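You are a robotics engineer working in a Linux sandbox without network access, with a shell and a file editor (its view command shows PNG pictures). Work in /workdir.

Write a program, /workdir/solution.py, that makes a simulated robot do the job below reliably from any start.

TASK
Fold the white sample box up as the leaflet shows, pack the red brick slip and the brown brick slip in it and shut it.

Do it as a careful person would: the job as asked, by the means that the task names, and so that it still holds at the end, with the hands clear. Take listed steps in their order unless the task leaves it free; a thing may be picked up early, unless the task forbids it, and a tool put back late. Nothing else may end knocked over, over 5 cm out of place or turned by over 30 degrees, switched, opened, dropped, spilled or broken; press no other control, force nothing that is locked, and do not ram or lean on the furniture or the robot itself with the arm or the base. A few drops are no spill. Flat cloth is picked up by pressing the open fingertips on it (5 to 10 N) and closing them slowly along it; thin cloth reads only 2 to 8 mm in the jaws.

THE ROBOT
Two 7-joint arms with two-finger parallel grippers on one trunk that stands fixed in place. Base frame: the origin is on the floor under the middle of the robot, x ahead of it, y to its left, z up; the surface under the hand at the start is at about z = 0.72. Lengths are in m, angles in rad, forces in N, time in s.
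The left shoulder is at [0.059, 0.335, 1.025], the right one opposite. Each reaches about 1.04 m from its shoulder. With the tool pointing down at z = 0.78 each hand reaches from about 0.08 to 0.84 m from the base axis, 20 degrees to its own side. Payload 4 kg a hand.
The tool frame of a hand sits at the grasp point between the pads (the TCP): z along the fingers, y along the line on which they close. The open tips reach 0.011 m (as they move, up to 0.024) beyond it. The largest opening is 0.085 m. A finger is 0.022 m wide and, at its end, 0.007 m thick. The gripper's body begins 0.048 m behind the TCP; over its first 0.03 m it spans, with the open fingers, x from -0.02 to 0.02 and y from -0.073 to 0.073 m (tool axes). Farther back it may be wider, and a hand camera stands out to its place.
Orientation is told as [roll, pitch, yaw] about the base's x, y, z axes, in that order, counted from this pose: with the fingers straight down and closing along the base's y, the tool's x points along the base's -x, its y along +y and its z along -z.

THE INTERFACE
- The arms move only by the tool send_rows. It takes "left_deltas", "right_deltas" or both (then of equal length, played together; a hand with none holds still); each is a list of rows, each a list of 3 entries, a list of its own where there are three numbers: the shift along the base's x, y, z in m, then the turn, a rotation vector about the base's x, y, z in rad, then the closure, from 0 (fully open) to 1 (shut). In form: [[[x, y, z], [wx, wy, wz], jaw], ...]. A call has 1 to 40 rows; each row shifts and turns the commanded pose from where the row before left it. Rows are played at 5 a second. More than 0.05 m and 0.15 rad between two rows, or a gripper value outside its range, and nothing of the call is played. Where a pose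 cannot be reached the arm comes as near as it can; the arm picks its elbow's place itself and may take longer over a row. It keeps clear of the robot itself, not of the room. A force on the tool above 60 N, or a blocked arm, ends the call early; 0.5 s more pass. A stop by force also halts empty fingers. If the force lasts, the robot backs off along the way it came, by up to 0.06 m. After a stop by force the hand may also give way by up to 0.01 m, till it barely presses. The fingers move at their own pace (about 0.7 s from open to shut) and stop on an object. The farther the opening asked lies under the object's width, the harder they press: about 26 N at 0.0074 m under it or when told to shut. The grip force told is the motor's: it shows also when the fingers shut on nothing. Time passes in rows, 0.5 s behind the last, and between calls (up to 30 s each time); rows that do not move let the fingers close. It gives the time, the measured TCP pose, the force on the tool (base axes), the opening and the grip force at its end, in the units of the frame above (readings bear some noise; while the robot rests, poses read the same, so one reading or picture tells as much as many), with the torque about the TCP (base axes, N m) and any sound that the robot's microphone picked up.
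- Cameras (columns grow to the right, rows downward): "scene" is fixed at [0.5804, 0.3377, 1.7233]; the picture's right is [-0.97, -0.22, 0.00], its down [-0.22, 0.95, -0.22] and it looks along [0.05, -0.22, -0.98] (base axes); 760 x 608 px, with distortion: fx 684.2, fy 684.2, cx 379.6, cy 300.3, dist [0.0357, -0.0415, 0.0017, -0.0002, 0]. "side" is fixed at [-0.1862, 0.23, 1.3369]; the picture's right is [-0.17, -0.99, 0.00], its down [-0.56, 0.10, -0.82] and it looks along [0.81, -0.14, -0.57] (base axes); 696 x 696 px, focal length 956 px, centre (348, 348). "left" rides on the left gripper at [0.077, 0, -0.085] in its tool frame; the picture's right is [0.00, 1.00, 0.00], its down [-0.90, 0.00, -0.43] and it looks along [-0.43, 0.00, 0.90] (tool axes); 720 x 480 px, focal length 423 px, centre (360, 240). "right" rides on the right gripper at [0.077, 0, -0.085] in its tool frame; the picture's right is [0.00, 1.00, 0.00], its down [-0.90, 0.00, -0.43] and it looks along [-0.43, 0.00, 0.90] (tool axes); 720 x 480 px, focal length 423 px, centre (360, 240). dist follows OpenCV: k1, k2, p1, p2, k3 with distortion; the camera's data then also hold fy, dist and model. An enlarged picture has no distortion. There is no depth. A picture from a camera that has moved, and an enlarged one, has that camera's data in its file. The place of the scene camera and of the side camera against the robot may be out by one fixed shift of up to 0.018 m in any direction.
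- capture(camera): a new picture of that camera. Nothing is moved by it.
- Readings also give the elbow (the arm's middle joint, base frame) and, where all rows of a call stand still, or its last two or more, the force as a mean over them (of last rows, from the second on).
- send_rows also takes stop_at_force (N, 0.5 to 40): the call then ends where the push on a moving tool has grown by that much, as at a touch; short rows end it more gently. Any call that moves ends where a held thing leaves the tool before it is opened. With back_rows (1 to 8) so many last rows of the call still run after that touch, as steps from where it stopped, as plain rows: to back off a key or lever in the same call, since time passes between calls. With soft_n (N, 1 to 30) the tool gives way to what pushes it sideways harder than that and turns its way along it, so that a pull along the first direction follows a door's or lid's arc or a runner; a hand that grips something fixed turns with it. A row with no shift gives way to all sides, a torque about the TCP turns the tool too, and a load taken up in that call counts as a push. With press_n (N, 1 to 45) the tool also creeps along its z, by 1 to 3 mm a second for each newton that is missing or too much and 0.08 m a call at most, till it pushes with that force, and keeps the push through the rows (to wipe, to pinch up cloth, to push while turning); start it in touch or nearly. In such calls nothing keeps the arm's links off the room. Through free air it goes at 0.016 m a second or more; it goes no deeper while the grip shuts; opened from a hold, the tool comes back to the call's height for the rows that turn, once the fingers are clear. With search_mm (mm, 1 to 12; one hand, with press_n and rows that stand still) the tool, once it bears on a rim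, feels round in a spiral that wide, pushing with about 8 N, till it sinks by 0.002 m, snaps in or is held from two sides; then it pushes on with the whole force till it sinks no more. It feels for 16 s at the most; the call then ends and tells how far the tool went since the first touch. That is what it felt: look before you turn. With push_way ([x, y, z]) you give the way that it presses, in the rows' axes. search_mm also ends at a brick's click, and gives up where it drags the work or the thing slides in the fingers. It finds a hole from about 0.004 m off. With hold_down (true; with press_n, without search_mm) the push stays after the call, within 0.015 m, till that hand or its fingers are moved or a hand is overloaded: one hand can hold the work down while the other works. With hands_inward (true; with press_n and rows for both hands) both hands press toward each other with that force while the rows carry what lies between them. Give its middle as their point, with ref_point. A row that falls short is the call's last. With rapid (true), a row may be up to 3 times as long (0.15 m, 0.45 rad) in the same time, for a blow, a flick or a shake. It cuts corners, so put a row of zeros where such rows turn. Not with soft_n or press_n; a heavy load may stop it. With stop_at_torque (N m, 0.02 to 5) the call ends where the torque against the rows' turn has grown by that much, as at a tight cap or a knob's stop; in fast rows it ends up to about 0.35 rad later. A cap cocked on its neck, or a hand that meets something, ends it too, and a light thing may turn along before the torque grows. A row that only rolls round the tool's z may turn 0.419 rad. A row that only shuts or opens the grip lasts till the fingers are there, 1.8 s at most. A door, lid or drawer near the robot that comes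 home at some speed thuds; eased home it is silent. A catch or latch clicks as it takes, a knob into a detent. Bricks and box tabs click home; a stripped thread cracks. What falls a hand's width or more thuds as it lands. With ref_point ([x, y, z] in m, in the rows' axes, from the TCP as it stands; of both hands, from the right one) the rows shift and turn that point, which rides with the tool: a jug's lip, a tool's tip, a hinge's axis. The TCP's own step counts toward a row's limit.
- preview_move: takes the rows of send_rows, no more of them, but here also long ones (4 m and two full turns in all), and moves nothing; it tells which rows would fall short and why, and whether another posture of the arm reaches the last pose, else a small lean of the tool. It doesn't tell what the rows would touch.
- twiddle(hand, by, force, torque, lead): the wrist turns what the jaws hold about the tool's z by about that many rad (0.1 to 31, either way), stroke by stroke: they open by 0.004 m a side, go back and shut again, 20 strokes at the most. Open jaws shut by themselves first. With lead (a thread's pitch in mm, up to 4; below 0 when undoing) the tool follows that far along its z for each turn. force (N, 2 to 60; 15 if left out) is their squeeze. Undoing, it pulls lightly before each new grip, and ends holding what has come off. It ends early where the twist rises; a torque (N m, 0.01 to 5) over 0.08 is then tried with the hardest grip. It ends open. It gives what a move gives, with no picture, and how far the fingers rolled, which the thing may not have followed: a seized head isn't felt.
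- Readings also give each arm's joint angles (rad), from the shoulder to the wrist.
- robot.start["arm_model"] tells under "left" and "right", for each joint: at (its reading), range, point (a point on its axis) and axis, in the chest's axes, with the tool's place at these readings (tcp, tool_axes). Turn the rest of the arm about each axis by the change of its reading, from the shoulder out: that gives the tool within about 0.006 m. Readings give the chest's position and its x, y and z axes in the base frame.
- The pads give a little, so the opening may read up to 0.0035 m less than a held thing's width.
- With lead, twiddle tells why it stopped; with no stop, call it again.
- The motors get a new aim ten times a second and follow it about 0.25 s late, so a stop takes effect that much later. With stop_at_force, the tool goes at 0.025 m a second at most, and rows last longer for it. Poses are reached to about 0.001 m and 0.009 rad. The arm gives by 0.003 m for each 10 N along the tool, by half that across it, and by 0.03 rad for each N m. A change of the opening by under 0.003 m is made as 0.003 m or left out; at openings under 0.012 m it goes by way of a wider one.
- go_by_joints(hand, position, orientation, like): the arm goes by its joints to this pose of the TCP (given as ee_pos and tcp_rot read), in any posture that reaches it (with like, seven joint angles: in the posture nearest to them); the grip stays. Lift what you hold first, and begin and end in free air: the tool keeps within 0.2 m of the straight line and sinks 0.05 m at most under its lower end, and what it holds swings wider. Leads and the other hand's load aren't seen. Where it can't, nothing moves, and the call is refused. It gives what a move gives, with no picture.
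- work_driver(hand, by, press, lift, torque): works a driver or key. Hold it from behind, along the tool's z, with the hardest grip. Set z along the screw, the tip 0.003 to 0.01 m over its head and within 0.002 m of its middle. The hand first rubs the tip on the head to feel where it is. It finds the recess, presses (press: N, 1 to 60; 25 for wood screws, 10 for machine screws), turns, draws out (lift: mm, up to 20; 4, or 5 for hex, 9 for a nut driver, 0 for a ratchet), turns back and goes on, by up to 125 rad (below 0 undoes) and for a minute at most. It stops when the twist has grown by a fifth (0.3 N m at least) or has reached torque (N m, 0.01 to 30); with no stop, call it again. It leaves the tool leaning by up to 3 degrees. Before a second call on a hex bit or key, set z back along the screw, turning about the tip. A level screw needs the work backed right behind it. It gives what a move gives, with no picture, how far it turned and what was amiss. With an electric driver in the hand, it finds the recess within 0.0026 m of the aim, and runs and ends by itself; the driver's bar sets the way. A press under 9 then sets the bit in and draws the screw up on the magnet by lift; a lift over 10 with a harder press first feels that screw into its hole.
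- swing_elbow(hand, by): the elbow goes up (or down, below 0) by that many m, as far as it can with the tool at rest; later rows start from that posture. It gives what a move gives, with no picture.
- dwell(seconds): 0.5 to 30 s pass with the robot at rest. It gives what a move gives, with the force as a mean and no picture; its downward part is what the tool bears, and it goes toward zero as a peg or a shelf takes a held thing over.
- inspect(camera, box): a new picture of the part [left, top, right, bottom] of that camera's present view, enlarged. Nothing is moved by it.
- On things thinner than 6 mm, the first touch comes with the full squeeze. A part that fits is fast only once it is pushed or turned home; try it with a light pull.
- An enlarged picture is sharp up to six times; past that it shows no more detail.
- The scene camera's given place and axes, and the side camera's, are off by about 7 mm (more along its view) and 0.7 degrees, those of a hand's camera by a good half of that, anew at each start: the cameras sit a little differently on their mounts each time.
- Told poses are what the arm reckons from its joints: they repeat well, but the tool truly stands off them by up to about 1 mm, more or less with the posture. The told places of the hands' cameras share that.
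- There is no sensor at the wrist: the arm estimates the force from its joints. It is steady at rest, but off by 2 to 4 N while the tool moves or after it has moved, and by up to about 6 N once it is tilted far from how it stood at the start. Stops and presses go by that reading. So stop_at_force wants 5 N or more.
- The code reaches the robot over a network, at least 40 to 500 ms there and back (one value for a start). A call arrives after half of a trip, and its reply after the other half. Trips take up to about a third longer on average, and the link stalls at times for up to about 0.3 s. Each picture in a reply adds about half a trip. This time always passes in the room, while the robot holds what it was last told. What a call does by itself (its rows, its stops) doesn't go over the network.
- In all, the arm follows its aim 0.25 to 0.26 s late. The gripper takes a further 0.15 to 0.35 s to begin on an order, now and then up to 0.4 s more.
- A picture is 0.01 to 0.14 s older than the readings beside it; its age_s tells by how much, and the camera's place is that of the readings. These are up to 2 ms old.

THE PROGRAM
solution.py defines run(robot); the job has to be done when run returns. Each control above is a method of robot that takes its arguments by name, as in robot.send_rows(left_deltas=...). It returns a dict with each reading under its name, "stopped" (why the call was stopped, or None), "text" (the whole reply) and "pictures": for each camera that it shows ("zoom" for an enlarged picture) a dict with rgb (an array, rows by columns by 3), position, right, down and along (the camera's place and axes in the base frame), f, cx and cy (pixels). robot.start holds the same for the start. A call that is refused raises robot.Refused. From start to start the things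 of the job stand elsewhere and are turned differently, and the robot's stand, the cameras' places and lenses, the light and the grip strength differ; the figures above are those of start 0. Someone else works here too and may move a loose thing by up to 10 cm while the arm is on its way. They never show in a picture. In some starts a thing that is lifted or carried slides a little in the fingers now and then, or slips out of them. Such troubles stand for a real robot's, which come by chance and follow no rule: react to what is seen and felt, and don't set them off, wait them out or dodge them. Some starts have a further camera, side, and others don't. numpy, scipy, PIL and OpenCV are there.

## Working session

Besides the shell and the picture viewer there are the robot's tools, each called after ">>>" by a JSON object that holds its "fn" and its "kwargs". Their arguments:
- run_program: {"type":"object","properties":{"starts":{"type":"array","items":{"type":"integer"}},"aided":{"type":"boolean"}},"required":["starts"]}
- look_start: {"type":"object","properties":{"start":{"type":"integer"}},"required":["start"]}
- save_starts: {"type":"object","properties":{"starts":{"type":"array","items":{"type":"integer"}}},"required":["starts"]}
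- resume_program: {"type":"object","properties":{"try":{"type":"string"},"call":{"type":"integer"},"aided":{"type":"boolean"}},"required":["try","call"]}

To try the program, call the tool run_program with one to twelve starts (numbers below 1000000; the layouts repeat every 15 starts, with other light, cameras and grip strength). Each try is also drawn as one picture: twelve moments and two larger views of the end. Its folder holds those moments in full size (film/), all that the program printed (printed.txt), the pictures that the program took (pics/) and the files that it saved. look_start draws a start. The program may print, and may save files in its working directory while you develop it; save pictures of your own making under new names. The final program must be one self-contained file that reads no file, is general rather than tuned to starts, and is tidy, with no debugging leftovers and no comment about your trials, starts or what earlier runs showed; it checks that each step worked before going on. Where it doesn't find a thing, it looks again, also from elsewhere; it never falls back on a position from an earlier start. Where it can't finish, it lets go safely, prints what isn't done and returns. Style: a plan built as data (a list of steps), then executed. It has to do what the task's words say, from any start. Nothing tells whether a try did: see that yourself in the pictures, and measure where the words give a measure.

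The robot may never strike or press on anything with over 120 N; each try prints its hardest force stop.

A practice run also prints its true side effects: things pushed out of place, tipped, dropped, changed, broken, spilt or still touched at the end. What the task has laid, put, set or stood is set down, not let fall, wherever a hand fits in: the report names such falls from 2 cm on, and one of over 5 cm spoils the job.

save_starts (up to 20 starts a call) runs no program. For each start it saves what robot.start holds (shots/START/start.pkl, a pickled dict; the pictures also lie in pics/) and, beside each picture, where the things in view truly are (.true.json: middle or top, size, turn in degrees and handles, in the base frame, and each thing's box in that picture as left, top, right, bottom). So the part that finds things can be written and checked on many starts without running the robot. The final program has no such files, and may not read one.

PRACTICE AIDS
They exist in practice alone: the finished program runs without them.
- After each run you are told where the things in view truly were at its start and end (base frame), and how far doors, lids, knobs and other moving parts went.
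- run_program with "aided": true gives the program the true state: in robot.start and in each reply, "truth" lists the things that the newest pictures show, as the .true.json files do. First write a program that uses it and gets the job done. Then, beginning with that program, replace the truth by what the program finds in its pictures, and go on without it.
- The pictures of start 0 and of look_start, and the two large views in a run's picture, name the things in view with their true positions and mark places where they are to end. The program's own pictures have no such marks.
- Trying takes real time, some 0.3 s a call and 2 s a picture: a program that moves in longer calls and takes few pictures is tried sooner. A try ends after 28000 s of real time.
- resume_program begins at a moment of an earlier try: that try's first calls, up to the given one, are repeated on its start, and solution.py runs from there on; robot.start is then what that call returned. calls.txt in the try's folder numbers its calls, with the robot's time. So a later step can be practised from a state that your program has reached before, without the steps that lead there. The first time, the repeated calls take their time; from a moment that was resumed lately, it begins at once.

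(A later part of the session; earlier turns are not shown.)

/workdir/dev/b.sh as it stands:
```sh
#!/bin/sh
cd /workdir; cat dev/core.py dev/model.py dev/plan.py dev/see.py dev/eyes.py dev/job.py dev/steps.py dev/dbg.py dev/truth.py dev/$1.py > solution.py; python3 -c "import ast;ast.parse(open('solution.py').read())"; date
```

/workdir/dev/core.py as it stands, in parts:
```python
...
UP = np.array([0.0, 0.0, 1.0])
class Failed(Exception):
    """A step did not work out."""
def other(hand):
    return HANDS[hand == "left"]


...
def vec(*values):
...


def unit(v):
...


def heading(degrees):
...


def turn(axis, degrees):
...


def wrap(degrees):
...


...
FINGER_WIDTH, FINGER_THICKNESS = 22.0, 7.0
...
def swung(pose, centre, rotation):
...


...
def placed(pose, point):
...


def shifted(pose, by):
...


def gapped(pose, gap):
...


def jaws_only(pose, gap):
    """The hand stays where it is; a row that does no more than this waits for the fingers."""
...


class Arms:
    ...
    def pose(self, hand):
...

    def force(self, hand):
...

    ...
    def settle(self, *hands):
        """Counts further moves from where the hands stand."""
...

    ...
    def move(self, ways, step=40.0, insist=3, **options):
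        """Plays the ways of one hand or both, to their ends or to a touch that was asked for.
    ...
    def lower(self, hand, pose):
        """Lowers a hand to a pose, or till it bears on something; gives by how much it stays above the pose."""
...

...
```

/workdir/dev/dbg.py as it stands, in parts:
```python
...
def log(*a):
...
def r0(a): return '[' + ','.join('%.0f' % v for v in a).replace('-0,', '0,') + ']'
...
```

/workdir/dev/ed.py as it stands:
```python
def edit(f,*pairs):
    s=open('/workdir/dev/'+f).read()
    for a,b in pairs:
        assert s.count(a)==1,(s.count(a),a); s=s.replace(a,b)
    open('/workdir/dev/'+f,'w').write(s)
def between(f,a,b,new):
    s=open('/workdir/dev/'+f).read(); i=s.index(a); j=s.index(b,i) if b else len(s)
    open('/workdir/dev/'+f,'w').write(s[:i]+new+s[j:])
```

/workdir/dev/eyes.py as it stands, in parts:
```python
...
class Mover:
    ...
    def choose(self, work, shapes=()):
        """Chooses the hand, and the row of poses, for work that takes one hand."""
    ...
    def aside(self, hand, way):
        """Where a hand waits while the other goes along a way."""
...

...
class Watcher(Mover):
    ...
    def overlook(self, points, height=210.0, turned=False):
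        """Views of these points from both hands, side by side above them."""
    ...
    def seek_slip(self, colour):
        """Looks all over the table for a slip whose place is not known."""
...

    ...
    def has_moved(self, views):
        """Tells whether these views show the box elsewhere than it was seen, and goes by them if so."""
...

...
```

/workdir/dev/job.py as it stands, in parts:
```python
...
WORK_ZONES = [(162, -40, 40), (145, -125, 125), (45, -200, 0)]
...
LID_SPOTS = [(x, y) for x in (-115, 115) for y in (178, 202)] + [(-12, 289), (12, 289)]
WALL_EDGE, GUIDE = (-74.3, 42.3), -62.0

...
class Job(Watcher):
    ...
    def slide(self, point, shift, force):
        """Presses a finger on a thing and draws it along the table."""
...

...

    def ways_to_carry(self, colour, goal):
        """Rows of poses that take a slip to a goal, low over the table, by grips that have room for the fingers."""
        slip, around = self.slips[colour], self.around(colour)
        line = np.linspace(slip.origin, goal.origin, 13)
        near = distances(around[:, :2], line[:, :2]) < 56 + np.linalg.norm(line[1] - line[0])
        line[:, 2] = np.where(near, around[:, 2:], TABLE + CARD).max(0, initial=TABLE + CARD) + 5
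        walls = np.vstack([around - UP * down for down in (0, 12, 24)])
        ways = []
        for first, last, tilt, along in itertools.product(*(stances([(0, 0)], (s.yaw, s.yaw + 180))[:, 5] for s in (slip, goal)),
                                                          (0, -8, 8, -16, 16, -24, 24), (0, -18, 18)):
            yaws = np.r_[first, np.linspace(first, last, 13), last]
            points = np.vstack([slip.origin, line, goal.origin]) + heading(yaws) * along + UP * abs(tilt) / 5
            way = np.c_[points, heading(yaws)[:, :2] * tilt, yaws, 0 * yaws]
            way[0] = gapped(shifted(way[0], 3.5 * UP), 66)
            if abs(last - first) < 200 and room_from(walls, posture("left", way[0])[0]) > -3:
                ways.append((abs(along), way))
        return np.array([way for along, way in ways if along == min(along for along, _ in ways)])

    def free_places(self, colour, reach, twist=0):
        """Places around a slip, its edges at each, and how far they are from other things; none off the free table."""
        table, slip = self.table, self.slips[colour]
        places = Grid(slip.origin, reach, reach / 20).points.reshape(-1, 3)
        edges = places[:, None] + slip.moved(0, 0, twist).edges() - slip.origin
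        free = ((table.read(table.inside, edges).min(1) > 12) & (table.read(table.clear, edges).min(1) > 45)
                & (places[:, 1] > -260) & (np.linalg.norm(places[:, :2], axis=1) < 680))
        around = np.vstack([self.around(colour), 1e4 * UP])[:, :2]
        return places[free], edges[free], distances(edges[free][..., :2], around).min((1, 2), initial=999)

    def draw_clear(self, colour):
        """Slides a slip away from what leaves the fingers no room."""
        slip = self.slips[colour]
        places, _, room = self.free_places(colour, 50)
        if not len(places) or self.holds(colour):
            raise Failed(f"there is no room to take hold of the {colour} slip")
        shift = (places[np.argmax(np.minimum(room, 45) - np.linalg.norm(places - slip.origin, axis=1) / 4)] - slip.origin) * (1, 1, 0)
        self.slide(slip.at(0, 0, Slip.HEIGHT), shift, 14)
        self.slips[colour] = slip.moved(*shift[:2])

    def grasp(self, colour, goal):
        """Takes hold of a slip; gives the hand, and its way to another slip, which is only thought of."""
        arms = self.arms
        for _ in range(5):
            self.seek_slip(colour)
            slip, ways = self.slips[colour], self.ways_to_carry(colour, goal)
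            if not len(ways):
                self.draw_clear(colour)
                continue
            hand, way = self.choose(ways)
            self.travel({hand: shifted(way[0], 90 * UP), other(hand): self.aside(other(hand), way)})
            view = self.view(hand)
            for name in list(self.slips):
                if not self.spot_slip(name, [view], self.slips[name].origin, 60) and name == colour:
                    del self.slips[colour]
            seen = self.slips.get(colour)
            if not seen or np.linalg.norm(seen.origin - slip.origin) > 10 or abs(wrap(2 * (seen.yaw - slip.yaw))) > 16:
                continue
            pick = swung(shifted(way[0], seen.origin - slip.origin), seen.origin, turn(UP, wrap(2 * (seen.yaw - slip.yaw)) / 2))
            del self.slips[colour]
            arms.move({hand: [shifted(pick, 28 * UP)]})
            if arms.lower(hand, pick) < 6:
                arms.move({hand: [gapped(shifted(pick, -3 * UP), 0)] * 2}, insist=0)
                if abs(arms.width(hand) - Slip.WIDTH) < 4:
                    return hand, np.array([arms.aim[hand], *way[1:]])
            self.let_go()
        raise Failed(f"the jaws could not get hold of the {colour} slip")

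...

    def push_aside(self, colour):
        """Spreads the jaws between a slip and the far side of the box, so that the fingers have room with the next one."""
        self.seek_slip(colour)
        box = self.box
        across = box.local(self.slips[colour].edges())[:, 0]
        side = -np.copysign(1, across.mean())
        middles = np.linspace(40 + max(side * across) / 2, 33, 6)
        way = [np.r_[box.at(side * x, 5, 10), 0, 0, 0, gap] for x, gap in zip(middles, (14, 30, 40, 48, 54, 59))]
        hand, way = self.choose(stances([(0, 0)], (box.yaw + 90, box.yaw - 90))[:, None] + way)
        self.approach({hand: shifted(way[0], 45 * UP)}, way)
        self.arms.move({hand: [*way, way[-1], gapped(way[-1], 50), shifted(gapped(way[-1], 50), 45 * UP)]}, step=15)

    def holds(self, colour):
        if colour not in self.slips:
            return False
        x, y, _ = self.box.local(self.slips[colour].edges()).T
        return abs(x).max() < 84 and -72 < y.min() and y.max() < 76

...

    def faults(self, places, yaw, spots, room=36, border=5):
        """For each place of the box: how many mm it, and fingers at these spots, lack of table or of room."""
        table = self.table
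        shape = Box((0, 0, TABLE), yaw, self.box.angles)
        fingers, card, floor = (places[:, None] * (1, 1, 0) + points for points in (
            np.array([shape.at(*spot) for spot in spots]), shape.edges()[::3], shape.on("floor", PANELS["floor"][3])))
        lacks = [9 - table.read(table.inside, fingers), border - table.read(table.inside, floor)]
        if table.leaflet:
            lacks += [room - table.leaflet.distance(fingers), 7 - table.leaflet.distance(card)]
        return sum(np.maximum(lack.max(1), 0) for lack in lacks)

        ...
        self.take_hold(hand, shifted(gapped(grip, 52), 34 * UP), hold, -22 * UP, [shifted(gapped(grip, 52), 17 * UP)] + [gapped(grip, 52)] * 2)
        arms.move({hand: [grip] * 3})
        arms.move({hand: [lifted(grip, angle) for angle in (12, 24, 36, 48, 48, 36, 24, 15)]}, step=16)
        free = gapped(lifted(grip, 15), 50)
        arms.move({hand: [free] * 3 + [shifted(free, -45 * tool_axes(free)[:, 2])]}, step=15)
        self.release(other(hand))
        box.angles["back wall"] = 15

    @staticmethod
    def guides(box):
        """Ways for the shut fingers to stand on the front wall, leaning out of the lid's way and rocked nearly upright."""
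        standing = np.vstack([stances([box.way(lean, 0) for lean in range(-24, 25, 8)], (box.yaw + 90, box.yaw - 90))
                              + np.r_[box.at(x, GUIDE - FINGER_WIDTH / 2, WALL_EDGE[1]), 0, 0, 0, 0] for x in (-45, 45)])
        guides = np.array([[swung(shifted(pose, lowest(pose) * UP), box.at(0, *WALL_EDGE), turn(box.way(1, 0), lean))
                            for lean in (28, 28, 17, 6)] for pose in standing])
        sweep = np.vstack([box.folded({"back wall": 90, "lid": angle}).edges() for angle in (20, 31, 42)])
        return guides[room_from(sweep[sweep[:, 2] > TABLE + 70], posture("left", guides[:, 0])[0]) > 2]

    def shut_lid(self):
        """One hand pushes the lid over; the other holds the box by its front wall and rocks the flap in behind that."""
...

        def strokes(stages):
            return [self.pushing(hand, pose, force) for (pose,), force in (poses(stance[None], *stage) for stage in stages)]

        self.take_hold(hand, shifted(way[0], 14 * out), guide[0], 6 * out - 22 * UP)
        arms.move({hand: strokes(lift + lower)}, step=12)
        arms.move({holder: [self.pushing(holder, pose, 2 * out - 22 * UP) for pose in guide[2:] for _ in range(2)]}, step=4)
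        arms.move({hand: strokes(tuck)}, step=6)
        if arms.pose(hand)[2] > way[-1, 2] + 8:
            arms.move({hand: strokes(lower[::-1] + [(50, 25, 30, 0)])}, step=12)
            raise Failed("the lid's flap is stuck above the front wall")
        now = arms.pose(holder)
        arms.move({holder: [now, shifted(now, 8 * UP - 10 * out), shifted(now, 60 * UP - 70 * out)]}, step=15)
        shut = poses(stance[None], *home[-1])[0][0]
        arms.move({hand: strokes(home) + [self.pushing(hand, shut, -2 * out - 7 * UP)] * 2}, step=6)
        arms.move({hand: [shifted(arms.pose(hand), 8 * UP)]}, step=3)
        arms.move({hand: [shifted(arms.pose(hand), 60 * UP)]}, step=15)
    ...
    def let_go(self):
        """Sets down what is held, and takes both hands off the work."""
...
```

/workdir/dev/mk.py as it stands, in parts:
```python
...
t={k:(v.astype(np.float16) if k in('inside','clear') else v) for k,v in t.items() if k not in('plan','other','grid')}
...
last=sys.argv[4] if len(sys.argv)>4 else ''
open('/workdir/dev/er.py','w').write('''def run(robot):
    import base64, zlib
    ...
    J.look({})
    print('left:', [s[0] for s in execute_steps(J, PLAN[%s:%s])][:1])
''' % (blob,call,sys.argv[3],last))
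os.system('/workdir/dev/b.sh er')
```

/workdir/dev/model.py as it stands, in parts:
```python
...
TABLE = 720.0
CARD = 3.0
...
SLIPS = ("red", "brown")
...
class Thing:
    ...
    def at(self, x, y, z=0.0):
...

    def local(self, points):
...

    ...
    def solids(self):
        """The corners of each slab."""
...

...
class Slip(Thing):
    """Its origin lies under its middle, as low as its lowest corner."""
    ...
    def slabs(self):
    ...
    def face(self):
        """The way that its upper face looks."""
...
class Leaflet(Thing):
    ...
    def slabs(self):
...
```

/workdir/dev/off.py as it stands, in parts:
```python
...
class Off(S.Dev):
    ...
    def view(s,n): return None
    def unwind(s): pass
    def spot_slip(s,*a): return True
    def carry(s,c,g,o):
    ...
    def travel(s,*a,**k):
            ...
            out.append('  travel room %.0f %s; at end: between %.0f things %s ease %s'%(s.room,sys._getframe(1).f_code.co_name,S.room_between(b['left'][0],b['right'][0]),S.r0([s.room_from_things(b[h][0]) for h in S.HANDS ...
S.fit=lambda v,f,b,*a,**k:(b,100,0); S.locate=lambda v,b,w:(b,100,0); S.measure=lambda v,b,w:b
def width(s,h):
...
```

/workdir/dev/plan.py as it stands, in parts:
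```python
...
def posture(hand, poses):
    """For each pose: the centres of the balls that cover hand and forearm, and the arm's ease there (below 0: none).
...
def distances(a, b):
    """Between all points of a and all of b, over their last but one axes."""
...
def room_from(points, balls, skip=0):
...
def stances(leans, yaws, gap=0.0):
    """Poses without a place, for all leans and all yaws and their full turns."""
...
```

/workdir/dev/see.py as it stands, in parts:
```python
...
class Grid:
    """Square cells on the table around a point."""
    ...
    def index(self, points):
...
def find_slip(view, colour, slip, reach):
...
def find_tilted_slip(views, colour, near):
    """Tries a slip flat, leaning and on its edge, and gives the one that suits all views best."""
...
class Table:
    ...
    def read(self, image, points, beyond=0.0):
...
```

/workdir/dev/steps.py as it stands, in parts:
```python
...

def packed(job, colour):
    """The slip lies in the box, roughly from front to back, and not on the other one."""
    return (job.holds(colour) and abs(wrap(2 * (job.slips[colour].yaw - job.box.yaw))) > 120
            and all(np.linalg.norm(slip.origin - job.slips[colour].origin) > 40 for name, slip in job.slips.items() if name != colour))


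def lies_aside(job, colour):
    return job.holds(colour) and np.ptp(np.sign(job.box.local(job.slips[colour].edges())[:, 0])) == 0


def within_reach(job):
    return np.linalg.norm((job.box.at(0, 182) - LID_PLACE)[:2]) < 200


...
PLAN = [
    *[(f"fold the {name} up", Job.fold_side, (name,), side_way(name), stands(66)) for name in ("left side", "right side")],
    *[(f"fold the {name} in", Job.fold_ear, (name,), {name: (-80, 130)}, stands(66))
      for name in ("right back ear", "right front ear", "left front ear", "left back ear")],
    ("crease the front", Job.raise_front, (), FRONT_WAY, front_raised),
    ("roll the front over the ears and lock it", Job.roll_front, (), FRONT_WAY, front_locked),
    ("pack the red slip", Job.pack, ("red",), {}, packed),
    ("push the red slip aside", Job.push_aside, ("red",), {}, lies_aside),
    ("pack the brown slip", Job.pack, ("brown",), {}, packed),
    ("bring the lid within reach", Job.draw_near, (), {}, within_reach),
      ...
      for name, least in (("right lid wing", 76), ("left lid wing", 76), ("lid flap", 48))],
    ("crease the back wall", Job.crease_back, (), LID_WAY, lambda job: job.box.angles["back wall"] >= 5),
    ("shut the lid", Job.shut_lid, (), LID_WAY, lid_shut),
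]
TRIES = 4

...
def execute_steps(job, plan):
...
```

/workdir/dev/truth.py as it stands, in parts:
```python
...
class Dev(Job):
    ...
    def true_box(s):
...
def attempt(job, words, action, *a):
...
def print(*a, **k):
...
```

```bash
cd /workdir/dev; cat > /tmp/e.py <<'E'
import sys; sys.path.insert(0,'/workdir/dev')
from ed import *
between('job.py','    def ways_to_carry(','    def push_aside(','''    def ways_to_carry(self, colour, goal):
        """Rows of poses that take a slip to a goal, low over the table, by the best grips that have room for the fingers."""
        slip, around = self.slips[colour], self.around(colour)
        line = np.linspace(slip.origin, goal.origin, 13)
        near = distances(around[:, :2], line[:, :2]) < 56 + np.linalg.norm(line[1] - line[0])
        line[:, 2] = np.where(near, around[:, 2:], TABLE + CARD).max(0, initial=TABLE + CARD) + 5
        walls = np.vstack([around - UP * down for down in (0, 12, 24)])
        firsts, lasts = (stances([(0, 0)], (thing.yaw, thing.yaw + 180))[:, 5] for thing in (slip, goal))
        for gap, offsets in itertools.product((66, 58), ((0,), (-18, 18))):
            ways = []
            for first, last, tilt, along in itertools.product(firsts, lasts, (0, -8, 8, -16, 16, -24, 24), offsets):
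                yaws = np.interp(range(15), (1, 9), (first, last))
                points = np.vstack([slip.origin, line, goal.origin]) + heading(yaws) * along + UP * abs(tilt) / 5
                way = np.c_[points, heading(yaws)[:, :2] * tilt, yaws, 0 * yaws]
                way[0] = gapped(shifted(way[0], 3.5 * UP), gap)
                if abs(last - first) < 200 and room_from(walls, posture("left", way[0])[0]) > -3:
                    ways.append(way)
            if ways:
                break
        return np.array(ways)

    def free_places(self, colour, reach, twist=0):
        """Places on the table around a slip, its edges at each, and how many mm each lacks of ample room."""
        table, slip = self.table, self.slips[colour]
        places = Grid(slip.origin, reach, reach / 25).points.reshape(-1, 3)
        edges = places[:, None] + Slip(vec(0, 0, 0), slip.yaw + twist).edges()
        inside, clear = (table.read(image, edges).min(1) for image in (table.inside, table.clear))
        free = (inside > 3) & (clear > 32) & (places[:, 1] > -260) & (np.linalg.norm(places[:, :2], axis=1) < 680)
        room = distances(edges[free][..., :2], np.vstack([self.around(colour), 1e4 * UP])[:, :2]).min((1, 2), initial=999)
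        return places[free], edges[free], np.maximum([12 - inside[free], (45 - clear[free]) / 2, 40 - room], 0).sum(0)

    def draw_clear(self, colour):
        """Slides a slip away from what leaves the fingers no room."""
        slip = self.slips[colour]
        places, _, lack = self.free_places(colour, 36)
        if not len(places):
            raise Failed(f"there is no room to take hold of the {colour} slip")
        shift = (places[np.argmin(lack + np.linalg.norm(places - slip.origin, axis=1) / 4)] - slip.origin) * (1, 1, 0)
        self.doubtful.add(colour)
        self.slide(slip.slabs()[0][1] + UP * Slip.HEIGHT / 2, shift, 14)
        self.slips[colour] = slip.moved(*shift[:2])

    def push_over(self, colour):
        """Pushes a slip that stands on its long edge, or leans on something from there, over onto its face."""
        arms, slip, around = self.arms, self.slips[colour], np.vstack([self.around(colour), 1e4 * vec(1, 0, 0)])
        upright, way = slip.face()[2] < 0.2, unit(slip.face() * (1, 1, 0))
        landings = slip.origin + np.outer((45, -45), way)
        room = np.minimum(distances(landings[:, :2], around[:, :2]).min(1), self.table.read(self.table.inside, landings))
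        way = -way if upright and room[1] > room[0] else way
        line = slip.origin + np.outer(np.linspace(((slip.solids()[0] - slip.origin) @ way).min() - 19, 20, 9), way)
        near = distances(line[:, :2], around[:, :2]).min(0) < 17
        line[:, 2] = around[near, 2].max(initial=TABLE + (37 if upright else 24)) + 3.5
        facing = np.degrees(np.arctan2(way[1], way[0]))
        hand, (start, end) = self.choose(stances([(0, 0)], (facing, facing + 180))[:, None] + np.pad(line[[0, -1]], ((0, 0), (0, 4))))
        self.travel({hand: shifted(start, 60 * UP), other(hand): self.aside(other(hand), [start, end])})
        arms.lower(hand, start)
        arms.move({hand: [placed(end, (*end[:2], arms.pose(hand)[2] + 1))]}, step=5, stop_at_force=14)
        arms.move({hand: [shifted(arms.aim[hand], 50 * UP - 8 * way)]}, step=15)
        self.slips[colour] = Slip(slip.origin + 25 * way, slip.yaw)

    def make_sure(self, colour):
        """Finds a slip; if it may have tipped, looks at it from both hands and lays it so that the jaws can take it."""
        self.seek_slip(colour)
        for _ in range(4 * (colour in self.doubtful)):
            near = self.slips.pop(colour)
            slip = self.slips[colour] = find_tilted_slip(self.overlook(near.edges(), 150), colour, near.origin)
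            if abs(slip.face() @ slip.way(0, 1)) < 0.2:
                return self.doubtful.discard(colour)
            self.push_over(colour)

    def grasp(self, colour, goal):
        """Takes hold of a slip; gives the hand, and its way to another slip, which is only thought of."""
        arms = self.arms
        for _ in range(5):
            self.make_sure(colour)
            slip, ways = self.slips[colour], self.ways_to_carry(colour, goal)
            if not len(ways):
                self.draw_clear(colour)
                continue
            hand, way = self.choose(ways)
            self.travel({hand: shifted(way[0], 90 * UP), other(hand): self.aside(other(hand), way)})
            score, seen = find_slip(self.view(hand), colour, slip, 60)
            twist = wrap(2 * (seen.yaw - slip.yaw)) / 2
            if score > 0.5 and (np.linalg.norm(seen.origin - slip.origin) > 10 or abs(twist) > 8):
                self.slips[colour] = seen
                continue
            del self.slips[colour]
            self.doubtful.add(colour)
            if score > 0.5:
                pick = swung(shifted(way[0], seen.origin - slip.origin), seen.origin, turn(UP, twist))
                arms.move({hand: [shifted(pick, UP * (seen.solids()[0][:, 2].max() + 5 - pick[2]).clip(28, 80))]})
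                if arms.lower(hand, pick) < 6:
                    arms.move({hand: [gapped(shifted(pick, -3 * UP), 0)] * 2}, insist=0)
                    if abs(arms.width(hand) - Slip.WIDTH) < 4:
                        return hand, np.array([arms.aim[hand], *way[1:]])
                self.let_go()
        raise Failed(f"the jaws could not get hold of the {colour} slip")

    def carry(self, colour, goal, opened):
        """Sets a slip down at a goal; where that is not free, or not where it was, the slip goes back."""
        arms = self.arms
        hand, (pick, *over, put) = self.grasp(colour, goal)
        arms.move({hand: [placed(pick, (*pick[:2], over[0][2]))] + over}, step=25, insist=0)
        moved = self.has_moved([self.view(hand), self.view("scene")])
        if abs(arms.width(hand) - Slip.WIDTH) > 4:
            raise Failed(f"the {colour} slip has left the jaws")
        if moved or arms.lower(hand, shifted(put, -4 * UP)) > 19:
            level = max(pose[2] for pose in over)
            arms.move({hand: [placed(pose, (*pose[:2], level)) for pose in over[::-1]]}, step=25, insist=0)
            raise Failed(f"the {colour} slip has no room where it is to go")
        if abs(arms.width(hand) - Slip.WIDTH) < 4:
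            self.doubtful.discard(colour)
        arms.settle(hand)
        free = gapped(shifted(arms.aim[hand], 4 * UP), opened)
        arms.move({hand: [free] * 3 + [shifted(free, 50 * UP)]}, step=15)

    def pack(self, colour):
        """Lays a slip in the box, from front to back, on the side away from the other slip."""
        for name in SLIPS:
            self.make_sure(name)
        if not self.packed(colour):
            side = -np.copysign(1, self.box.local(self.slips[SLIPS[colour == SLIPS[0]]].origin)[0])
            self.carry(colour, Slip(self.box.at(30 * side, 5, CARD), self.box.yaw + 90), 56)

''')
between('job.py','    def holds(','    def faults(','''    def packed(self, colour):
        """Whether a slip lies flat in the box, from front to back, clear of the other one and of where the lid's flaps go."""
        slip = self.slips.get(colour)
        if not slip or colour in self.doubtful or slip.face()[2] < 0.97:
            return False
        x, y, _ = self.box.local(slip.edges()).T
        return (abs(x).max() < 77 and -58 < y.min() and y.max() < 77 and np.ptp(x) < np.ptp(y)
                and sum(np.linalg.norm(thing.origin - slip.origin) < 40 for thing in self.slips.values()) == 1)

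    def leeway(self, edges):
        """How far a slip with these edges lies from where the fingers have to go."""
        x, y, _ = np.moveaxis(self.box.local(edges), -1, 0)
        return np.min([np.max([abs(x) - wide, front - y, y - back], 0) for wide, front, back in WORK_ZONES], (0, -1))

    def clear_slips(self, margin):
        """Sets slips that are in the way down on the nearest free part of the table."""
        for colour in SLIPS:
            self.make_sure(colour)
            slip, options = self.slips[colour], []
            for twist in range(-90, 90, 15) if self.leeway(slip.edges()) < margin else ():
                places, edges, lack = self.free_places(colour, 300, twist)
                leeway = self.leeway(edges)
                cost = np.linalg.norm(places - slip.origin, axis=1) + abs(twist) / 3 + 14 * (lack + np.maximum(30 - leeway, 0))
                options += [(cost[i], places[i], slip.yaw + twist) for i in np.flatnonzero((leeway > margin + 5) & (lack < 28))]
            if options:
                goal = Slip(*min(options, key=lambda option: option[0])[1:])
                self.carry(colour, goal, 66)
                self.slips[colour] = goal

''')
edit('job.py',('''        self.seek_slip(colour)
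        box = self.box
        across''','''        self.pack(colour)
        self.seek_slip(colour)
        box = self.box
        across'''),
('''WALL_EDGE, GUIDE = (-74.3, 42.3), -62.0''','''WALL_EDGE = (-74.3, 42.3)
GUIDE_LINES = (-61.2, -59.7, -62.2, -58.5, -61.2)'''),
('''    @staticmethod
    def guides(box):
        """Ways for the shut fingers to stand on the front wall, leaning out of the lid's way and rocked nearly upright."""
''','''    def guides(self, box):
        """Ways for the shut fingers to stand on the front wall, leaning out of the lid's way and rocked nearly upright."""
        line = GUIDE_LINES[len(self.tried)]
'''),('GUIDE - FINGER_WIDTH / 2','line - FINGER_WIDTH / 2'),
('''        if arms.pose(hand)[2] > way[-1, 2] + 8:''','''        if arms.pose(hand)[2] > way[-1, 2] + 8 or arms.force(hand)[2] > 13:'''))
between('steps.py','def packed(','def within_reach','''def lies_aside(job, colour):
    return job.packed(colour) and np.ptp(np.sign(job.box.local(job.slips[colour].edges())[:, 0])) == 0


''')
edit('steps.py',('("red",), {}, packed)','("red",), {}, Job.packed)'),('("brown",), {}, packed)','("brown",), {}, Job.packed)'),
('''    ("crease the back wall"''','''    *[(f"have the {colour} slip in the box", Job.pack, (colour,), {}, Job.packed) for colour in SLIPS],
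    ("crease the back wall"'''),('TRIES = 4','TRIES = 5'))
E
python3 /tmp/e.py; cd ..; grep -n "holds(" dev/*.py | grep -v "^dev/[ce][0-9]"; sed -i 's/def spot_slip(s,\*a): return True/def spot_slip(s,*a): return True\n    def make_sure(s,c): s.doubtful.discard(c)/; s/S.fit=lambda/S.find_slip=lambda v,c,s,r:(1,s); S.lid_lies_level=lambda v,b:True; S.fit=lambda/' dev/off.py; dev/b.sh e2;  export OMP_NUM_THREADS=1; (timeout 570 python3 dev/off.py "range(8)" > /tmp/a1 2>&1 &) ; timeout 570 python3 dev/off.py "range(8,15)" > /tmp/a2 2>&1; sleep 25; cat /tmp/a1 /tmp/a2
```

```text
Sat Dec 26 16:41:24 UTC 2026
0 cpu 8 robot 381 end [567,124,-33]
  leaf [242,71] -21 left 199
1 cpu 9 robot 404 end [559,29,-66]
  leaf [228,69] -7 left 136
2 cpu 8 robot 396 end [580,131,-73]
  leaf [266,65] 30 left 224
  travel room 8 roll_front; at end: between 41 things [293,142] ease [22,34]
3 cpu 10 robot 418 end [572,109,-40]
  leaf [164,152] 13 left 157
4 cpu 10 robot 422 end [572,120,-38]
  leaf [171,207] 4 left 155
5 cpu 10 robot 406 end [551,170,-58]
  leaf [169,172] 35 left 174
6 cpu 9 robot 409 end [581,137,-57]
  leaf [169,100] -6 left 251
7 cpu 9 robot 403 end [553,199,-53]
  leaf [228,45] -28 left 224
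8 cpu 11 robot 412 end [570,111,-38]
  leaf [211,180] 10 left 151
  travel room 6 approach; at end: between 20 things [119,260] ease [-13,24]
9 cpu 9 robot 413 end [573,137,-57]
  leaf [152,120] 14 left 271
10 cpu 10 robot 383 end [559,117,-57]
  leaf [167,185] 29 left 176
11 cpu 9 robot 413 end [584,150,-57]
  leaf [195,202] 13 left 172
12 cpu 10 robot 398 end [585,121,-37]
  leaf [264,-102] 11 left 134
13 cpu 10 robot 404 end [589,75,-92]
  leaf [230,147] 23 left 156
14 cpu 9 robot 422 end [615,160,-42]
  leaf [342,91] 4 left 127
```

```bash
cd /workdir; export OMP_NUM_THREADS=1; python3 dev/off.py "[8,13]" v | grep -B3 -A1 "travel\|choose grasp" | cut -c1-150; python3 dev/mk.py 066_start238 120 8 11
```

```text
== find the things (call 0)
  leaf [211,180] 10 left 151
== fold the left side up (call 4)
  choose grasp left [431,7,724,0,0,-78] [371,-17,720,0,0,-63]
  share left [-140,0,2] [0,1,112] hold [25,0,10] [0,-32,-120] room 38
--
  share right [140,0,2] [-5,-3,-68] hold [-25,0,10] [0,32,120] room 35
== fold the right back ear in (call 29)
  share left [118,64,11] [4,10,-68] hold [-25,-20,8] [-19,-11,180] room 32
  travel room 6 approach; at end: between 20 things [119,260] ease [-13,24]
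== fold the right front ear in (call 36)
--
  share right [30,-70,18] [4,-11,-68] hold [-60,-72,48] [-2,22,142] room 39
  share right [30,-70,18] [4,-11,-68] hold [-15,25,6] [0,12,120] room 35
== pack the red slip (call 82)
  choose grasp left [371,-17,724,0,0,-63] [591,148,723,0,0,22]
== push the red slip aside (call 90)
  choose push_aside left [617,85,730,0,0,22] [615,89,730,0,0,22]
== pack the brown slip (call 94)
  choose grasp left [524,-139,724,0,0,8] [614,92,723,0,0,22]
== bring the lid within reach (call 102)
--
== find the things (call 0)
  leaf [230,147] 23 left 156
== fold the left side up (call 4)
  choose grasp right [362,84,724,0,0,31] [338,144,720,0,0,91]
  share left [-140,0,2] [0,1,83] hold [25,0,10] [16,-28,-30] room 37
--
  share right [30,-70,18] [-1,-12,-97] hold [-60,-72,48] [3,21,53] room 39
  share right [30,-70,18] [-1,-12,-97] hold [0,45,5] [6,10,0] room 39
== pack the red slip (call 82)
  choose grasp right [338,144,724,0,0,-89] [596,80,723,0,0,-7]
== push the red slip aside (call 90)
  choose push_aside right [587,13,730,0,0,-7] [588,18,730,0,0,-7]
== pack the brown slip (call 94)
  choose grasp right [397,-133,724,0,0,-75] [588,21,723,0,0,-7]
== bring the lid within reach (call 102)
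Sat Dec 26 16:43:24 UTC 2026
```

>>> {"fn": "resume_program", "kwargs": {"try": "066_start238", "call": 120, "aided": true}}

```text
start 238: the program ran to its end; ended at 361 s after 68 calls; force stops 0; side effects: none; picture: runs/067_start238/film.png
truly, at the start (base frame, m): white sample box middle [0.587, 0.051, 0.721], turned -97.0 degrees; red brick slip middle [0.362, 0.084, 0.73], turned -149.0 degrees; white sample box inside top [0.589, 0.051, 0.723], turned -97.0 degrees; brown brick slip middle [0.397, -0.133, 0.73], turned -75.0 degrees; leaflet middle [0.73, -0.286, 0.853], turned -164.0 degrees; white sample box right side middle [0.574, -0.05, 0.721], turned to 0.0 degrees (shut 90.0, open 0.0); white sample box right front ear middle [0.48, -0.037, 0.721], turned to 0.0 degrees (shut 90.0, open 0.0); white sample box left front ear middle [0.506, 0.163, 0.721], turned to 0.0 degrees (shut 90.0, open 0.0); white sample box right back ear middle [0.666, -0.061, 0.721], turned to 0.0 degrees (shut 90.0, open 0.0); white sample box left side middle [0.6, 0.151, 0.721], turned to 0.0 degrees (shut 90.0, open 0.0); white sample box front wall middle [0.494, 0.063, 0.721], turned to -0.0 degrees (shut 90.0, open 0.0); white sample box wall top middle [0.471, 0.066, 0.721], turned to 0.0 degrees (shut 90.0, open 0.0); white sample box inner wall middle [0.449, 0.069, 0.721], turned to 0.0 degrees (shut 90.0, open 0.0); white sample box left back ear middle [0.692, 0.139, 0.721], turned to 0.0 degrees (shut 90.0, open 0.0); white sample box right lid wing middle [0.758, -0.064, 0.721], turned to 0.0 degrees (shut 90.0, open 0.0); white sample box back wall middle [0.68, 0.039, 0.721], turned to -0.0 degrees (shut 90.0, open 0.0)
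truly, at the end (base frame, m): white sample box middle [0.59, 0.054, 0.721], turned -98.0 degrees; red brick slip middle [0.602, 0.088, 0.733], turned 171.0 degrees; white sample box inside top [0.592, 0.054, 0.723], turned -98.0 degrees; brown brick slip middle [0.59, 0.023, 0.733], turned -8.0 degrees; white sample box right side middle [0.578, -0.027, 0.741], turned to 88.9 degrees (shut 90.0, open 0.0); white sample box left side middle [0.602, 0.135, 0.741], turned to 88.9 degrees (shut 90.0, open 0.0); white sample box wall top middle [0.52, 0.064, 0.761], turned to 86.7 degrees (shut 90.0, open 0.0); white sample box inner wall middle [0.523, 0.064, 0.742], turned to 92.3 degrees (shut 90.0, open 0.0); white sample box front wall middle [0.516, 0.065, 0.741], turned to 89.2 degrees (shut 90.0, open 0.0); white sample box right back ear middle [0.653, -0.016, 0.741], turned to 84.1 degrees (shut 90.0, open 0.0); white sample box left back ear middle [0.671, 0.103, 0.741], turned to 83.1 degrees (shut 90.0, open 0.0); white sample box back wall middle [0.683, 0.04, 0.721], turned to 0.0 degrees (shut 90.0, open 0.0); leaflet middle [0.73, -0.286, 0.853], turned -164.0 degrees; white sample box right lid wing middle [0.759, -0.063, 0.722], turned to -0.0 degrees (shut 90.0, open 0.0); white sample box lid middle [0.77, 0.028, 0.722], turned to -0.0 degrees (shut 90.0, open 0.0); white sample box left lid wing middle [0.786, 0.118, 0.722], turned to -0.0 degrees (shut 90.0, open 0.0)
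truly, parts that move: white sample box right side turns from 90 (shut) to 0 (open) degrees: 0 at the start, 0 to 160.9 on the way, 88.9 at the end; white sample box right front ear turns from 90 (shut) to 0 (open) degrees: 0 at the start, -76.7 to 156 on the way, 89.5 at the end; white sample box left front ear turns from 90 (shut) to 0 (open) degrees: 0 at the start, -78.9 to 154.7 on the way, 89.5 at the end; white sample box right back ear turns from 90 (shut) to 0 (open) degrees: 0 at the start, -76.7 to 158.4 on the way, 84.1 at the end; white sample box left side turns from 90 (shut) to 0 (open) degrees: 0 at the start, 0 to 161.3 on the way, 88.9 at the end; white sample box front wall turns from 90 (shut) to 0 (open) degrees: -0 at the start, -0.2 to 91.2 on the way, 89.2 at the end; white sample box wall top turns from 90 (shut) to 0 (open) degrees: 0 at the start, 0 to 86.9 on the way, 86.7 at the end; white sample box inner wall turns from 90 (shut) to 0 (open) degrees: 0 at the start, 0 to 125.5 on the way, 92.3 at the end
left: []
```

```bash
cd /workdir; cut -c1-170 runs/067_start238/log.txt | head -60
```

```text
 #121 t=257 travel:981 l[-116,-60,210] F[1,1,0] w0 r[139,-85,210] F[-2,0,-1] w0 room 86 rs=89 ls=89 rfe=90 lfe=90 rbe=84 lbe=83 fw=89 wt=87 iw=92 X=589 Y=51 A=-98
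 ~ locate look good 274 bad 41 shift 0.4
LOOK t=257 box[589,51,-98] err[0.5,0.7] 0.4 rs=89-1 ls=89-1 rfe=90+0 lfe=90+0 rbe=84+1 lbe=83+0 fw=89+1 wt=87-7 iw=92+7
== pack the red slip (call 123)
 #124 t=261 travel:981 l[-511,-180,300] F[2,1,-0] w0 r[350,-53,290] F[-3,0,-0] w0 room 74 
 #126 t=263 travel:981 l[-510,-179,300] F[2,1,0] w0 r[351,-53,290] F[-1,-1,2] w0 room 74 
 #128 t=264 travel:981 l[-510,-179,300] F[1,2,0] w0 r[350,-53,290] F[-1,0,2] w0 room 74 
 #130 t=268 travel:981 l[-115,-45,310] F[3,0,-0] w0 r[143,-11,309] F[-1,1,-3] w0 room 74 
 #133 t=272 travel:981 l[-511,-179,300] F[2,1,-2] w0 r[351,-54,291] F[-1,0,0] w0 room 89 
  choose grasp left [362,74,724,0,0,48] [599,79,723,0,0,-8]
 #135 t=276 travel:981 l[7,-228,93] F[2,1,-0] w66 r[351,-53,290] F[-2,1,0] w0 room 84 
 #137 t=280 travel:981 l[-510,-179,300] F[2,2,-1] w0 r[350,-53,289] F[-1,0,0] w0 room 53 
 #139 t=282 travel:981 l[-510,-179,300] F[2,1,2] w0 r[350,-54,291] F[-1,0,-0] w0 room 88 
 #141 t=284 travel:981 l[-511,-178,300] F[1,1,0] w0 r[351,-54,290] F[0,1,1] w0 room 88 
 #143 t=287 travel:981 l[-114,-46,310] F[1,0,-1] w0 r[143,-11,310] F[-2,-1,-1] w0 room 89 
 #146 t=291 travel:981 l[-120,-216,150] F[2,0,-0] w0 r[135,-241,151] F[-2,0,1] w0 room 89 
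  choose push_over left [351,89,760,0,0,-48] [383,52,760,0,0,-48]
 #149 t=297 travel:981 l[-7,-242,100] F[2,1,-0] w0 r[351,-53,289] F[-1,0,0] w0 room 89 
 #150 t=300 lower:213 l[-7,-242,40] F[1,1,1] w0 r[351,-53,289] F[0,0,-0] w0  
 #151 t=302 push_over:1487 l[26,-204,41] F[1,0,-1] w0 r[351,-53,289] F[0,0,-0] w0  
 #152 t=304 push_over:1488 l[20,-210,92] F[0,1,-1] w0 r[351,-53,289] F[0,0,-0] w0  
 #153 t=306 travel:981 l[-99,-188,149] F[1,1,-1] w0 r[156,-215,150] F[0,1,-0] w0 room 88 
  choose grasp left [392,42,724,0,0,41] [599,79,723,0,0,-8]
 #156 t=312 travel:981 l[36,-194,93] F[1,1,0] w66 r[351,-53,290] F[-1,-1,-0] w0 room 89 
 #158 t=313 grasp:1521 l[37,-195,32] F[2,1,-0] w66 r[351,-53,290] F[-1,-1,0] w0  
 #159 t=315 lower:213 l[37,-194,3] F[2,1,0] w66 r[351,-53,290] F[-1,-1,0] w0  
 #160 t=317 grasp:1523 l[37,-195,0] F[1,1,-0] w50 r[351,-53,290] F[-1,-1,0] w0  
 #161 t=320 carry:1533 l[-29,5,48] F[2,0,-1] w50 r[351,-53,290] F[-2,-1,-0] w0  
 ~ locate has_moved good 188 bad 55 shift 1.0
 #164 t=323 lower:213 l[-29,5,3] F[1,-1,5] w50 r[351,-53,290] F[-2,-1,0] w0  
 #165 t=326 carry:1545 l[-29,5,54] F[2,1,-0] w56 r[351,-53,290] F[-2,-1,0] w0  
 #166 t=329 travel:981 l[-116,-60,209] F[2,1,-1] w0 r[132,-27,211] F[-1,1,-1] w0 room 88 
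 ~ locate look good 272 bad 41 shift 0.1
LOOK t=329 box[589,51,-98] err[0.5,0.8] 0.4 wt=87-7 iw=92+7 brown[208,-163] e4 red[-27,7] e3
== push the red slip aside (call 168)
  choose push_aside right [589,11,730,0,0,-8] [590,17,730,0,0,-8]
 #169 t=333 travel:981 l[-511,-179,301] F[2,0,0] w0 r[39,5,94] F[-1,1,-0] w13 room 116 
 ~ locate has_moved good 91 bad 19 shift 1.2
 #171 t=334 approach:1128 l[-511,-179,301] F[2,1,0] w0 r[38,5,54] F[-1,1,0] w13  
 #172 t=338 push_aside:1566 l[-511,-179,301] F[2,1,0] w0 r[32,5,54] F[-2,0,-3] w50  Y=53
 #173 t=340 travel:981 l[-116,-60,209] F[1,0,-0] w0 r[132,-27,211] F[0,2,-0] w0 room 115 
 ~ locate look good 281 bad 32 shift 2.7
LOOK t=340 box[590,53,-98] err[-0.1,-0.0] 0.0 wt=87-7 iw=92+7 brown[212,-161] e4 red[-32,7] e1
== pack the brown slip (call 175)
  choose grasp right [401,-134,724,0,0,-74] [591,23,723,0,0,-8]
 #176 t=344 travel:981 l[-507,-182,300] F[1,0,-0] w0 r[212,-161,93] F[0,1,-0] w66 room 116 
 #178 t=345 grasp:1521 l[-507,-182,300] F[2,1,-1] w0 r[212,-163,31] F[0,1,0] w66  
 #179 t=347 lower:213 l[-507,-182,300] F[2,1,-1] w0 r[212,-163,3] F[1,-1,-1] w66  
 #180 t=349 grasp:1523 l[-507,-182,300] F[2,1,-1] w0 r[212,-163,1] F[0,1,0] w50  
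 #181 t=352 carry:1533 l[-507,-182,301] F[2,1,-1] w0 r[30,5,48] F[-2,0,-1] w50  
 ~ locate has_moved good 207 bad 52 shift 0.9
 #184 t=355 lower:213 l[-507,-182,301] F[2,1,-1] w0 r[30,5,3] F[1,-1,6] w50  
 #185 t=358 carry:1545 l[-507,-182,300] F[2,1,-2] w0 r[30,5,53] F[-2,0,-1] w56  
 #186 t=361 travel:981 l[-116,-61,210] F[1,0,-1] w0 r[132,-26,210] F[-1,0,0] w0 room 116 
 ~ locate look good 270 bad 43 shift 0.6
LOOK t=361 box[590,54,-98] err[0.3,0.4] 0.0 wt=87-7 iw=92+7 red[-35,8] e1 brown[30,5] e1
!! left: []
```

```bash
cd /workdir; cat > dev/drop.py <<'E'
# drop.py cases : after mk.py, turns er.py into a drop test
import sys,os
s=open('/workdir/dev/er.py').read(); s=s[:s.index("    print('left:'")]
s+='''    def truth(c):
        J.view('scene'); t = J.robot.T[c + ' brick slip']; return '%%s yaw %%.0f tilt %%s z %%s' %% (r0(J.true_box().local(1000 * vec(*t['centre']))), wrap(t['yaw'] - J.box.yaw), t['tilt'], t['foot_top_z'])
    def drop(job, c, x, y, yaw):
        hand, (pick, *over, put) = job.grasp(c, Slip(job.box.at(x, y, CARD), job.box.yaw + yaw)); a = job.arms
        over = [placed(p, (*p[:2], TABLE + 48)) for p in over]
        a.move({hand: [placed(pick, (*pick[:2], over[0][2]))] + over}, step=25, insist=0)
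        a.move({hand: [jaws_only(a.aim[hand], 62)] * 3 + [shifted(jaws_only(a.aim[hand], 62), 60 * UP)]}); raise Failed('dropped')
    for c, x, y, yaw in %s:
        step = next(s for s in PLAN if s[0] == 'pack the %%s slip' %% c)
        if x is None: execute_steps(J, [step, PLAN[9]]); continue
        attempt(J, 'drop', drop, c, x, y, yaw); attempt(J, 'look at the box', Job.look, {}); a = truth(c); t0 = J.arms.reply['time_s']
        left = execute_steps(J, [step]); print('CASE', c, x, y, yaw, '->', a, '=>', 'FAILED' if left else 'ok', truth(c), 't %%.0f' %% (J.arms.reply['time_s'] - t0))
        if left: break
''' % sys.argv[1]
open('/workdir/dev/er.py','w').write(s); os.system('/workdir/dev/b.sh er')
E
cat >> dev/truth.py <<'E'
_tilted = find_tilted_slip
def find_tilted_slip(views, colour, near):
    s = _tilted(views, colour, near); J = sys._getframe(1).f_locals['self']; t = J.robot.T.get(colour + ' brick slip')
    log('  tilted', colour, r0(J.box.local(s.slabs()[0][1])), r0([wrap(s.yaw - J.box.yaw), *s.angles.values()]), t and 'true %s yaw %.0f tilt %s' % (r0(J.box.local(1000 * vec(*t['centre']))), wrap(t['yaw'] - J.box.yaw), t['tilt'])); return s
E
python3 dev/mk.py 066_start264 142 8 11; python3 dev/drop.py "[('red',-30,-85,90),('red',-30,-60,90),('red',-20,-108,75),('red',-30,-35,90),('red',-92,0,90),('red',-70,0,90),('red',-70,-70,50),('red',0,-78,10)]"
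```

```text
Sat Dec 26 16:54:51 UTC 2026
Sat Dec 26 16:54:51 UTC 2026
```

>>> {"fn": "resume_program", "kwargs": {"try": "066_start264", "call": 142, "aided": true}}

```text
start 264: the program ran to its end; ended at 755 s after 288 calls; force stops 0; side effects: none; picture: runs/068_start264/film.png
truly, at the start (base frame, m): white sample box middle [0.61, 0.088, 0.721], turned -47.0 degrees; red brick slip middle [0.414, -0.013, 0.73], turned -154.0 degrees; white sample box inside top [0.611, 0.089, 0.723], turned -47.0 degrees; brown brick slip middle [0.532, -0.107, 0.73], turned 170.0 degrees; white sample box left side middle [0.54, 0.162, 0.721], turned to 0.0 degrees (shut 90.0, open 0.0); white sample box left back ear middle [0.608, 0.225, 0.721], turned to 0.0 degrees (shut 90.0, open 0.0); white sample box left front ear middle [0.472, 0.096, 0.721], turned to 0.0 degrees (shut 90.0, open 0.0); white sample box back wall middle [0.678, 0.153, 0.721], turned to -0.0 degrees (shut 90.0, open 0.0); white sample box left lid wing middle [0.681, 0.282, 0.721], turned to 0.0 degrees (shut 90.0, open 0.0); white sample box front wall middle [0.542, 0.024, 0.721], turned to -0.0 degrees (shut 90.0, open 0.0); white sample box wall top middle [0.525, 0.008, 0.721], turned to 0.0 degrees (shut 90.0, open 0.0); white sample box right front ear middle [0.61, -0.05, 0.721], turned to 0.0 degrees (shut 90.0, open 0.0); white sample box inner wall middle [0.509, -0.007, 0.721], turned to 0.0 degrees (shut 90.0, open 0.0); white sample box lid middle [0.742, 0.213, 0.721], turned to 0.0 degrees (shut 90.0, open 0.0); white sample box right side middle [0.679, 0.015, 0.721], turned to 0.0 degrees (shut 90.0, open 0.0); white sample box right back ear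 middle [0.747, 0.079, 0.721], turned to 0.0 degrees (shut 90.0, open 0.0)
truly, at the end (base frame, m): white sample box middle [0.605, 0.091, 0.721], turned -49.0 degrees; red brick slip middle [0.591, 0.119, 0.733], turned -139.0 degrees; white sample box inside top [0.606, 0.093, 0.723], turned -49.0 degrees; brown brick slip middle [0.533, -0.138, 0.73], turned -159.0 degrees; white sample box wall top middle [0.551, 0.045, 0.761], turned to 78.2 degrees (shut 90.0, open 0.0); white sample box right front ear middle [0.589, 0.001, 0.742], turned to 89.5 degrees (shut 90.0, open 0.0); white sample box left back ear middle [0.62, 0.184, 0.741], turned to 86.7 degrees (shut 90.0, open 0.0); white sample box right side middle [0.659, 0.029, 0.741], turned to 88.4 degrees (shut 90.0, open 0.0); white sample box inner wall middle [0.554, 0.048, 0.743], turned to 100.5 degrees (shut 90.0, open 0.0); white sample box front wall middle [0.549, 0.043, 0.741], turned to 89.4 degrees (shut 90.0, open 0.0); white sample box left lid wing middle [0.685, 0.282, 0.722], turned to 0.0 degrees (shut 90.0, open 0.0); white sample box left side middle [0.551, 0.154, 0.741], turned to 88.5 degrees (shut 90.0, open 0.0); white sample box back wall middle [0.676, 0.153, 0.721], turned to 0.0 degrees (shut 90.0, open 0.0); white sample box lid middle [0.743, 0.211, 0.722], turned to -0.0 degrees (shut 90.0, open 0.0); white sample box right back ear middle [0.699, 0.094, 0.741], turned to 84.6 degrees (shut 90.0, open 0.0); white sample box left front ear middle [0.513, 0.089, 0.742], turned to 89.5 degrees (shut 90.0, open 0.0)
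truly, parts that move: white sample box left side turns from 90 (shut) to 0 (open) degrees: 0 at the start, 0 to 160.4 on the way, 88.5 at the end; white sample box left back ear turns from 90 (shut) to 0 (open) degrees: 0 at the start, -72.3 to 162.4 on the way, 86.7 at the end; white sample box left front ear turns from 90 (shut) to 0 (open) degrees: 0 at the start, -72.3 to 156.2 on the way, 89.5 at the end; white sample box back wall turns from 90 (shut) to 0 (open) degrees: -0 at the start, -0.6 to 0.4 on the way, 0 at the end; white sample box left lid wing turns from 90 (shut) to 0 (open) degrees: 0 at the start, 0 to 0 on the way, 0 at the end; white sample box front wall turns from 90 (shut) to 0 (open) degrees: -0 at the start, -0.2 to 90.7 on the way, 89.4 at the end; white sample box wall top turns from 90 (shut) to 0 (open) degrees: 0 at the start, 0 to 80.6 on the way, 78.2 at the end; white sample box right front ear turns from 90 (shut) to 0 (open) degrees: 0 at the start, -74.8 to 153.3 on the way, 89.5 at the end
drop: stopped in row 9 (left hand): the held thing left the tool; the commanded pose is now the measured one
CASE red -30 -85 90 -> [-91,-180,10] yaw -98 tilt 0 z [0.72, 0.74] => ok [-31,3,13] yaw -90 tilt 0 z [0.723, 0.743] t 59
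drop: dropped
CASE red -30 -60 90 -> [-31,-53,43] yaw -90 tilt 45 z [0.723, 0.802] => ok [-30,2,13] yaw -90 tilt 0 z [0.723, 0.743] t 54
drop: dropped
CASE red -20 -108 75 -> [-24,-110,33] yaw -104 tilt 29 z [0.72, 0.787] => ok [-30,12,13] yaw -91 tilt 0 z [0.723, 0.743] t 26
drop: dropped
CASE red -30 -35 90 -> [-31,-34,35] yaw -90 tilt 30 z [0.723, 0.787] => ok [-30,-2,13] yaw -89 tilt 0 z [0.723, 0.743] t 27
drop: dropped
CASE red -92 0 90 -> [-144,1,10] yaw -92 tilt 180 z [0.72, 0.74] => ok [-30,5,13] yaw -90 tilt 180 z [0.723, 0.743] t 26
drop: dropped
CASE red -70 0 90 -> [-60,-2,28] yaw -91 tilt 90 z [0.723, 0.773] => ok [-24,-4,13] yaw -91 tilt 0 z [0.723, 0.743] t 24
drop: dropped
CASE red -70 -70 50 -> [-78,-93,40] yaw -107 tilt 46 z [0.72, 0.8] => ok [-31,4,13] yaw -90 tilt 0 z [0.723, 0.743] t 58
drop: dropped
CASE red 0 -78 10 -> [4,-124,10] yaw -175 tilt 180 z [0.72, 0.74] => ok [-30,8,13] yaw -90 tilt 180 z [0.723, 0.743] t 31
```

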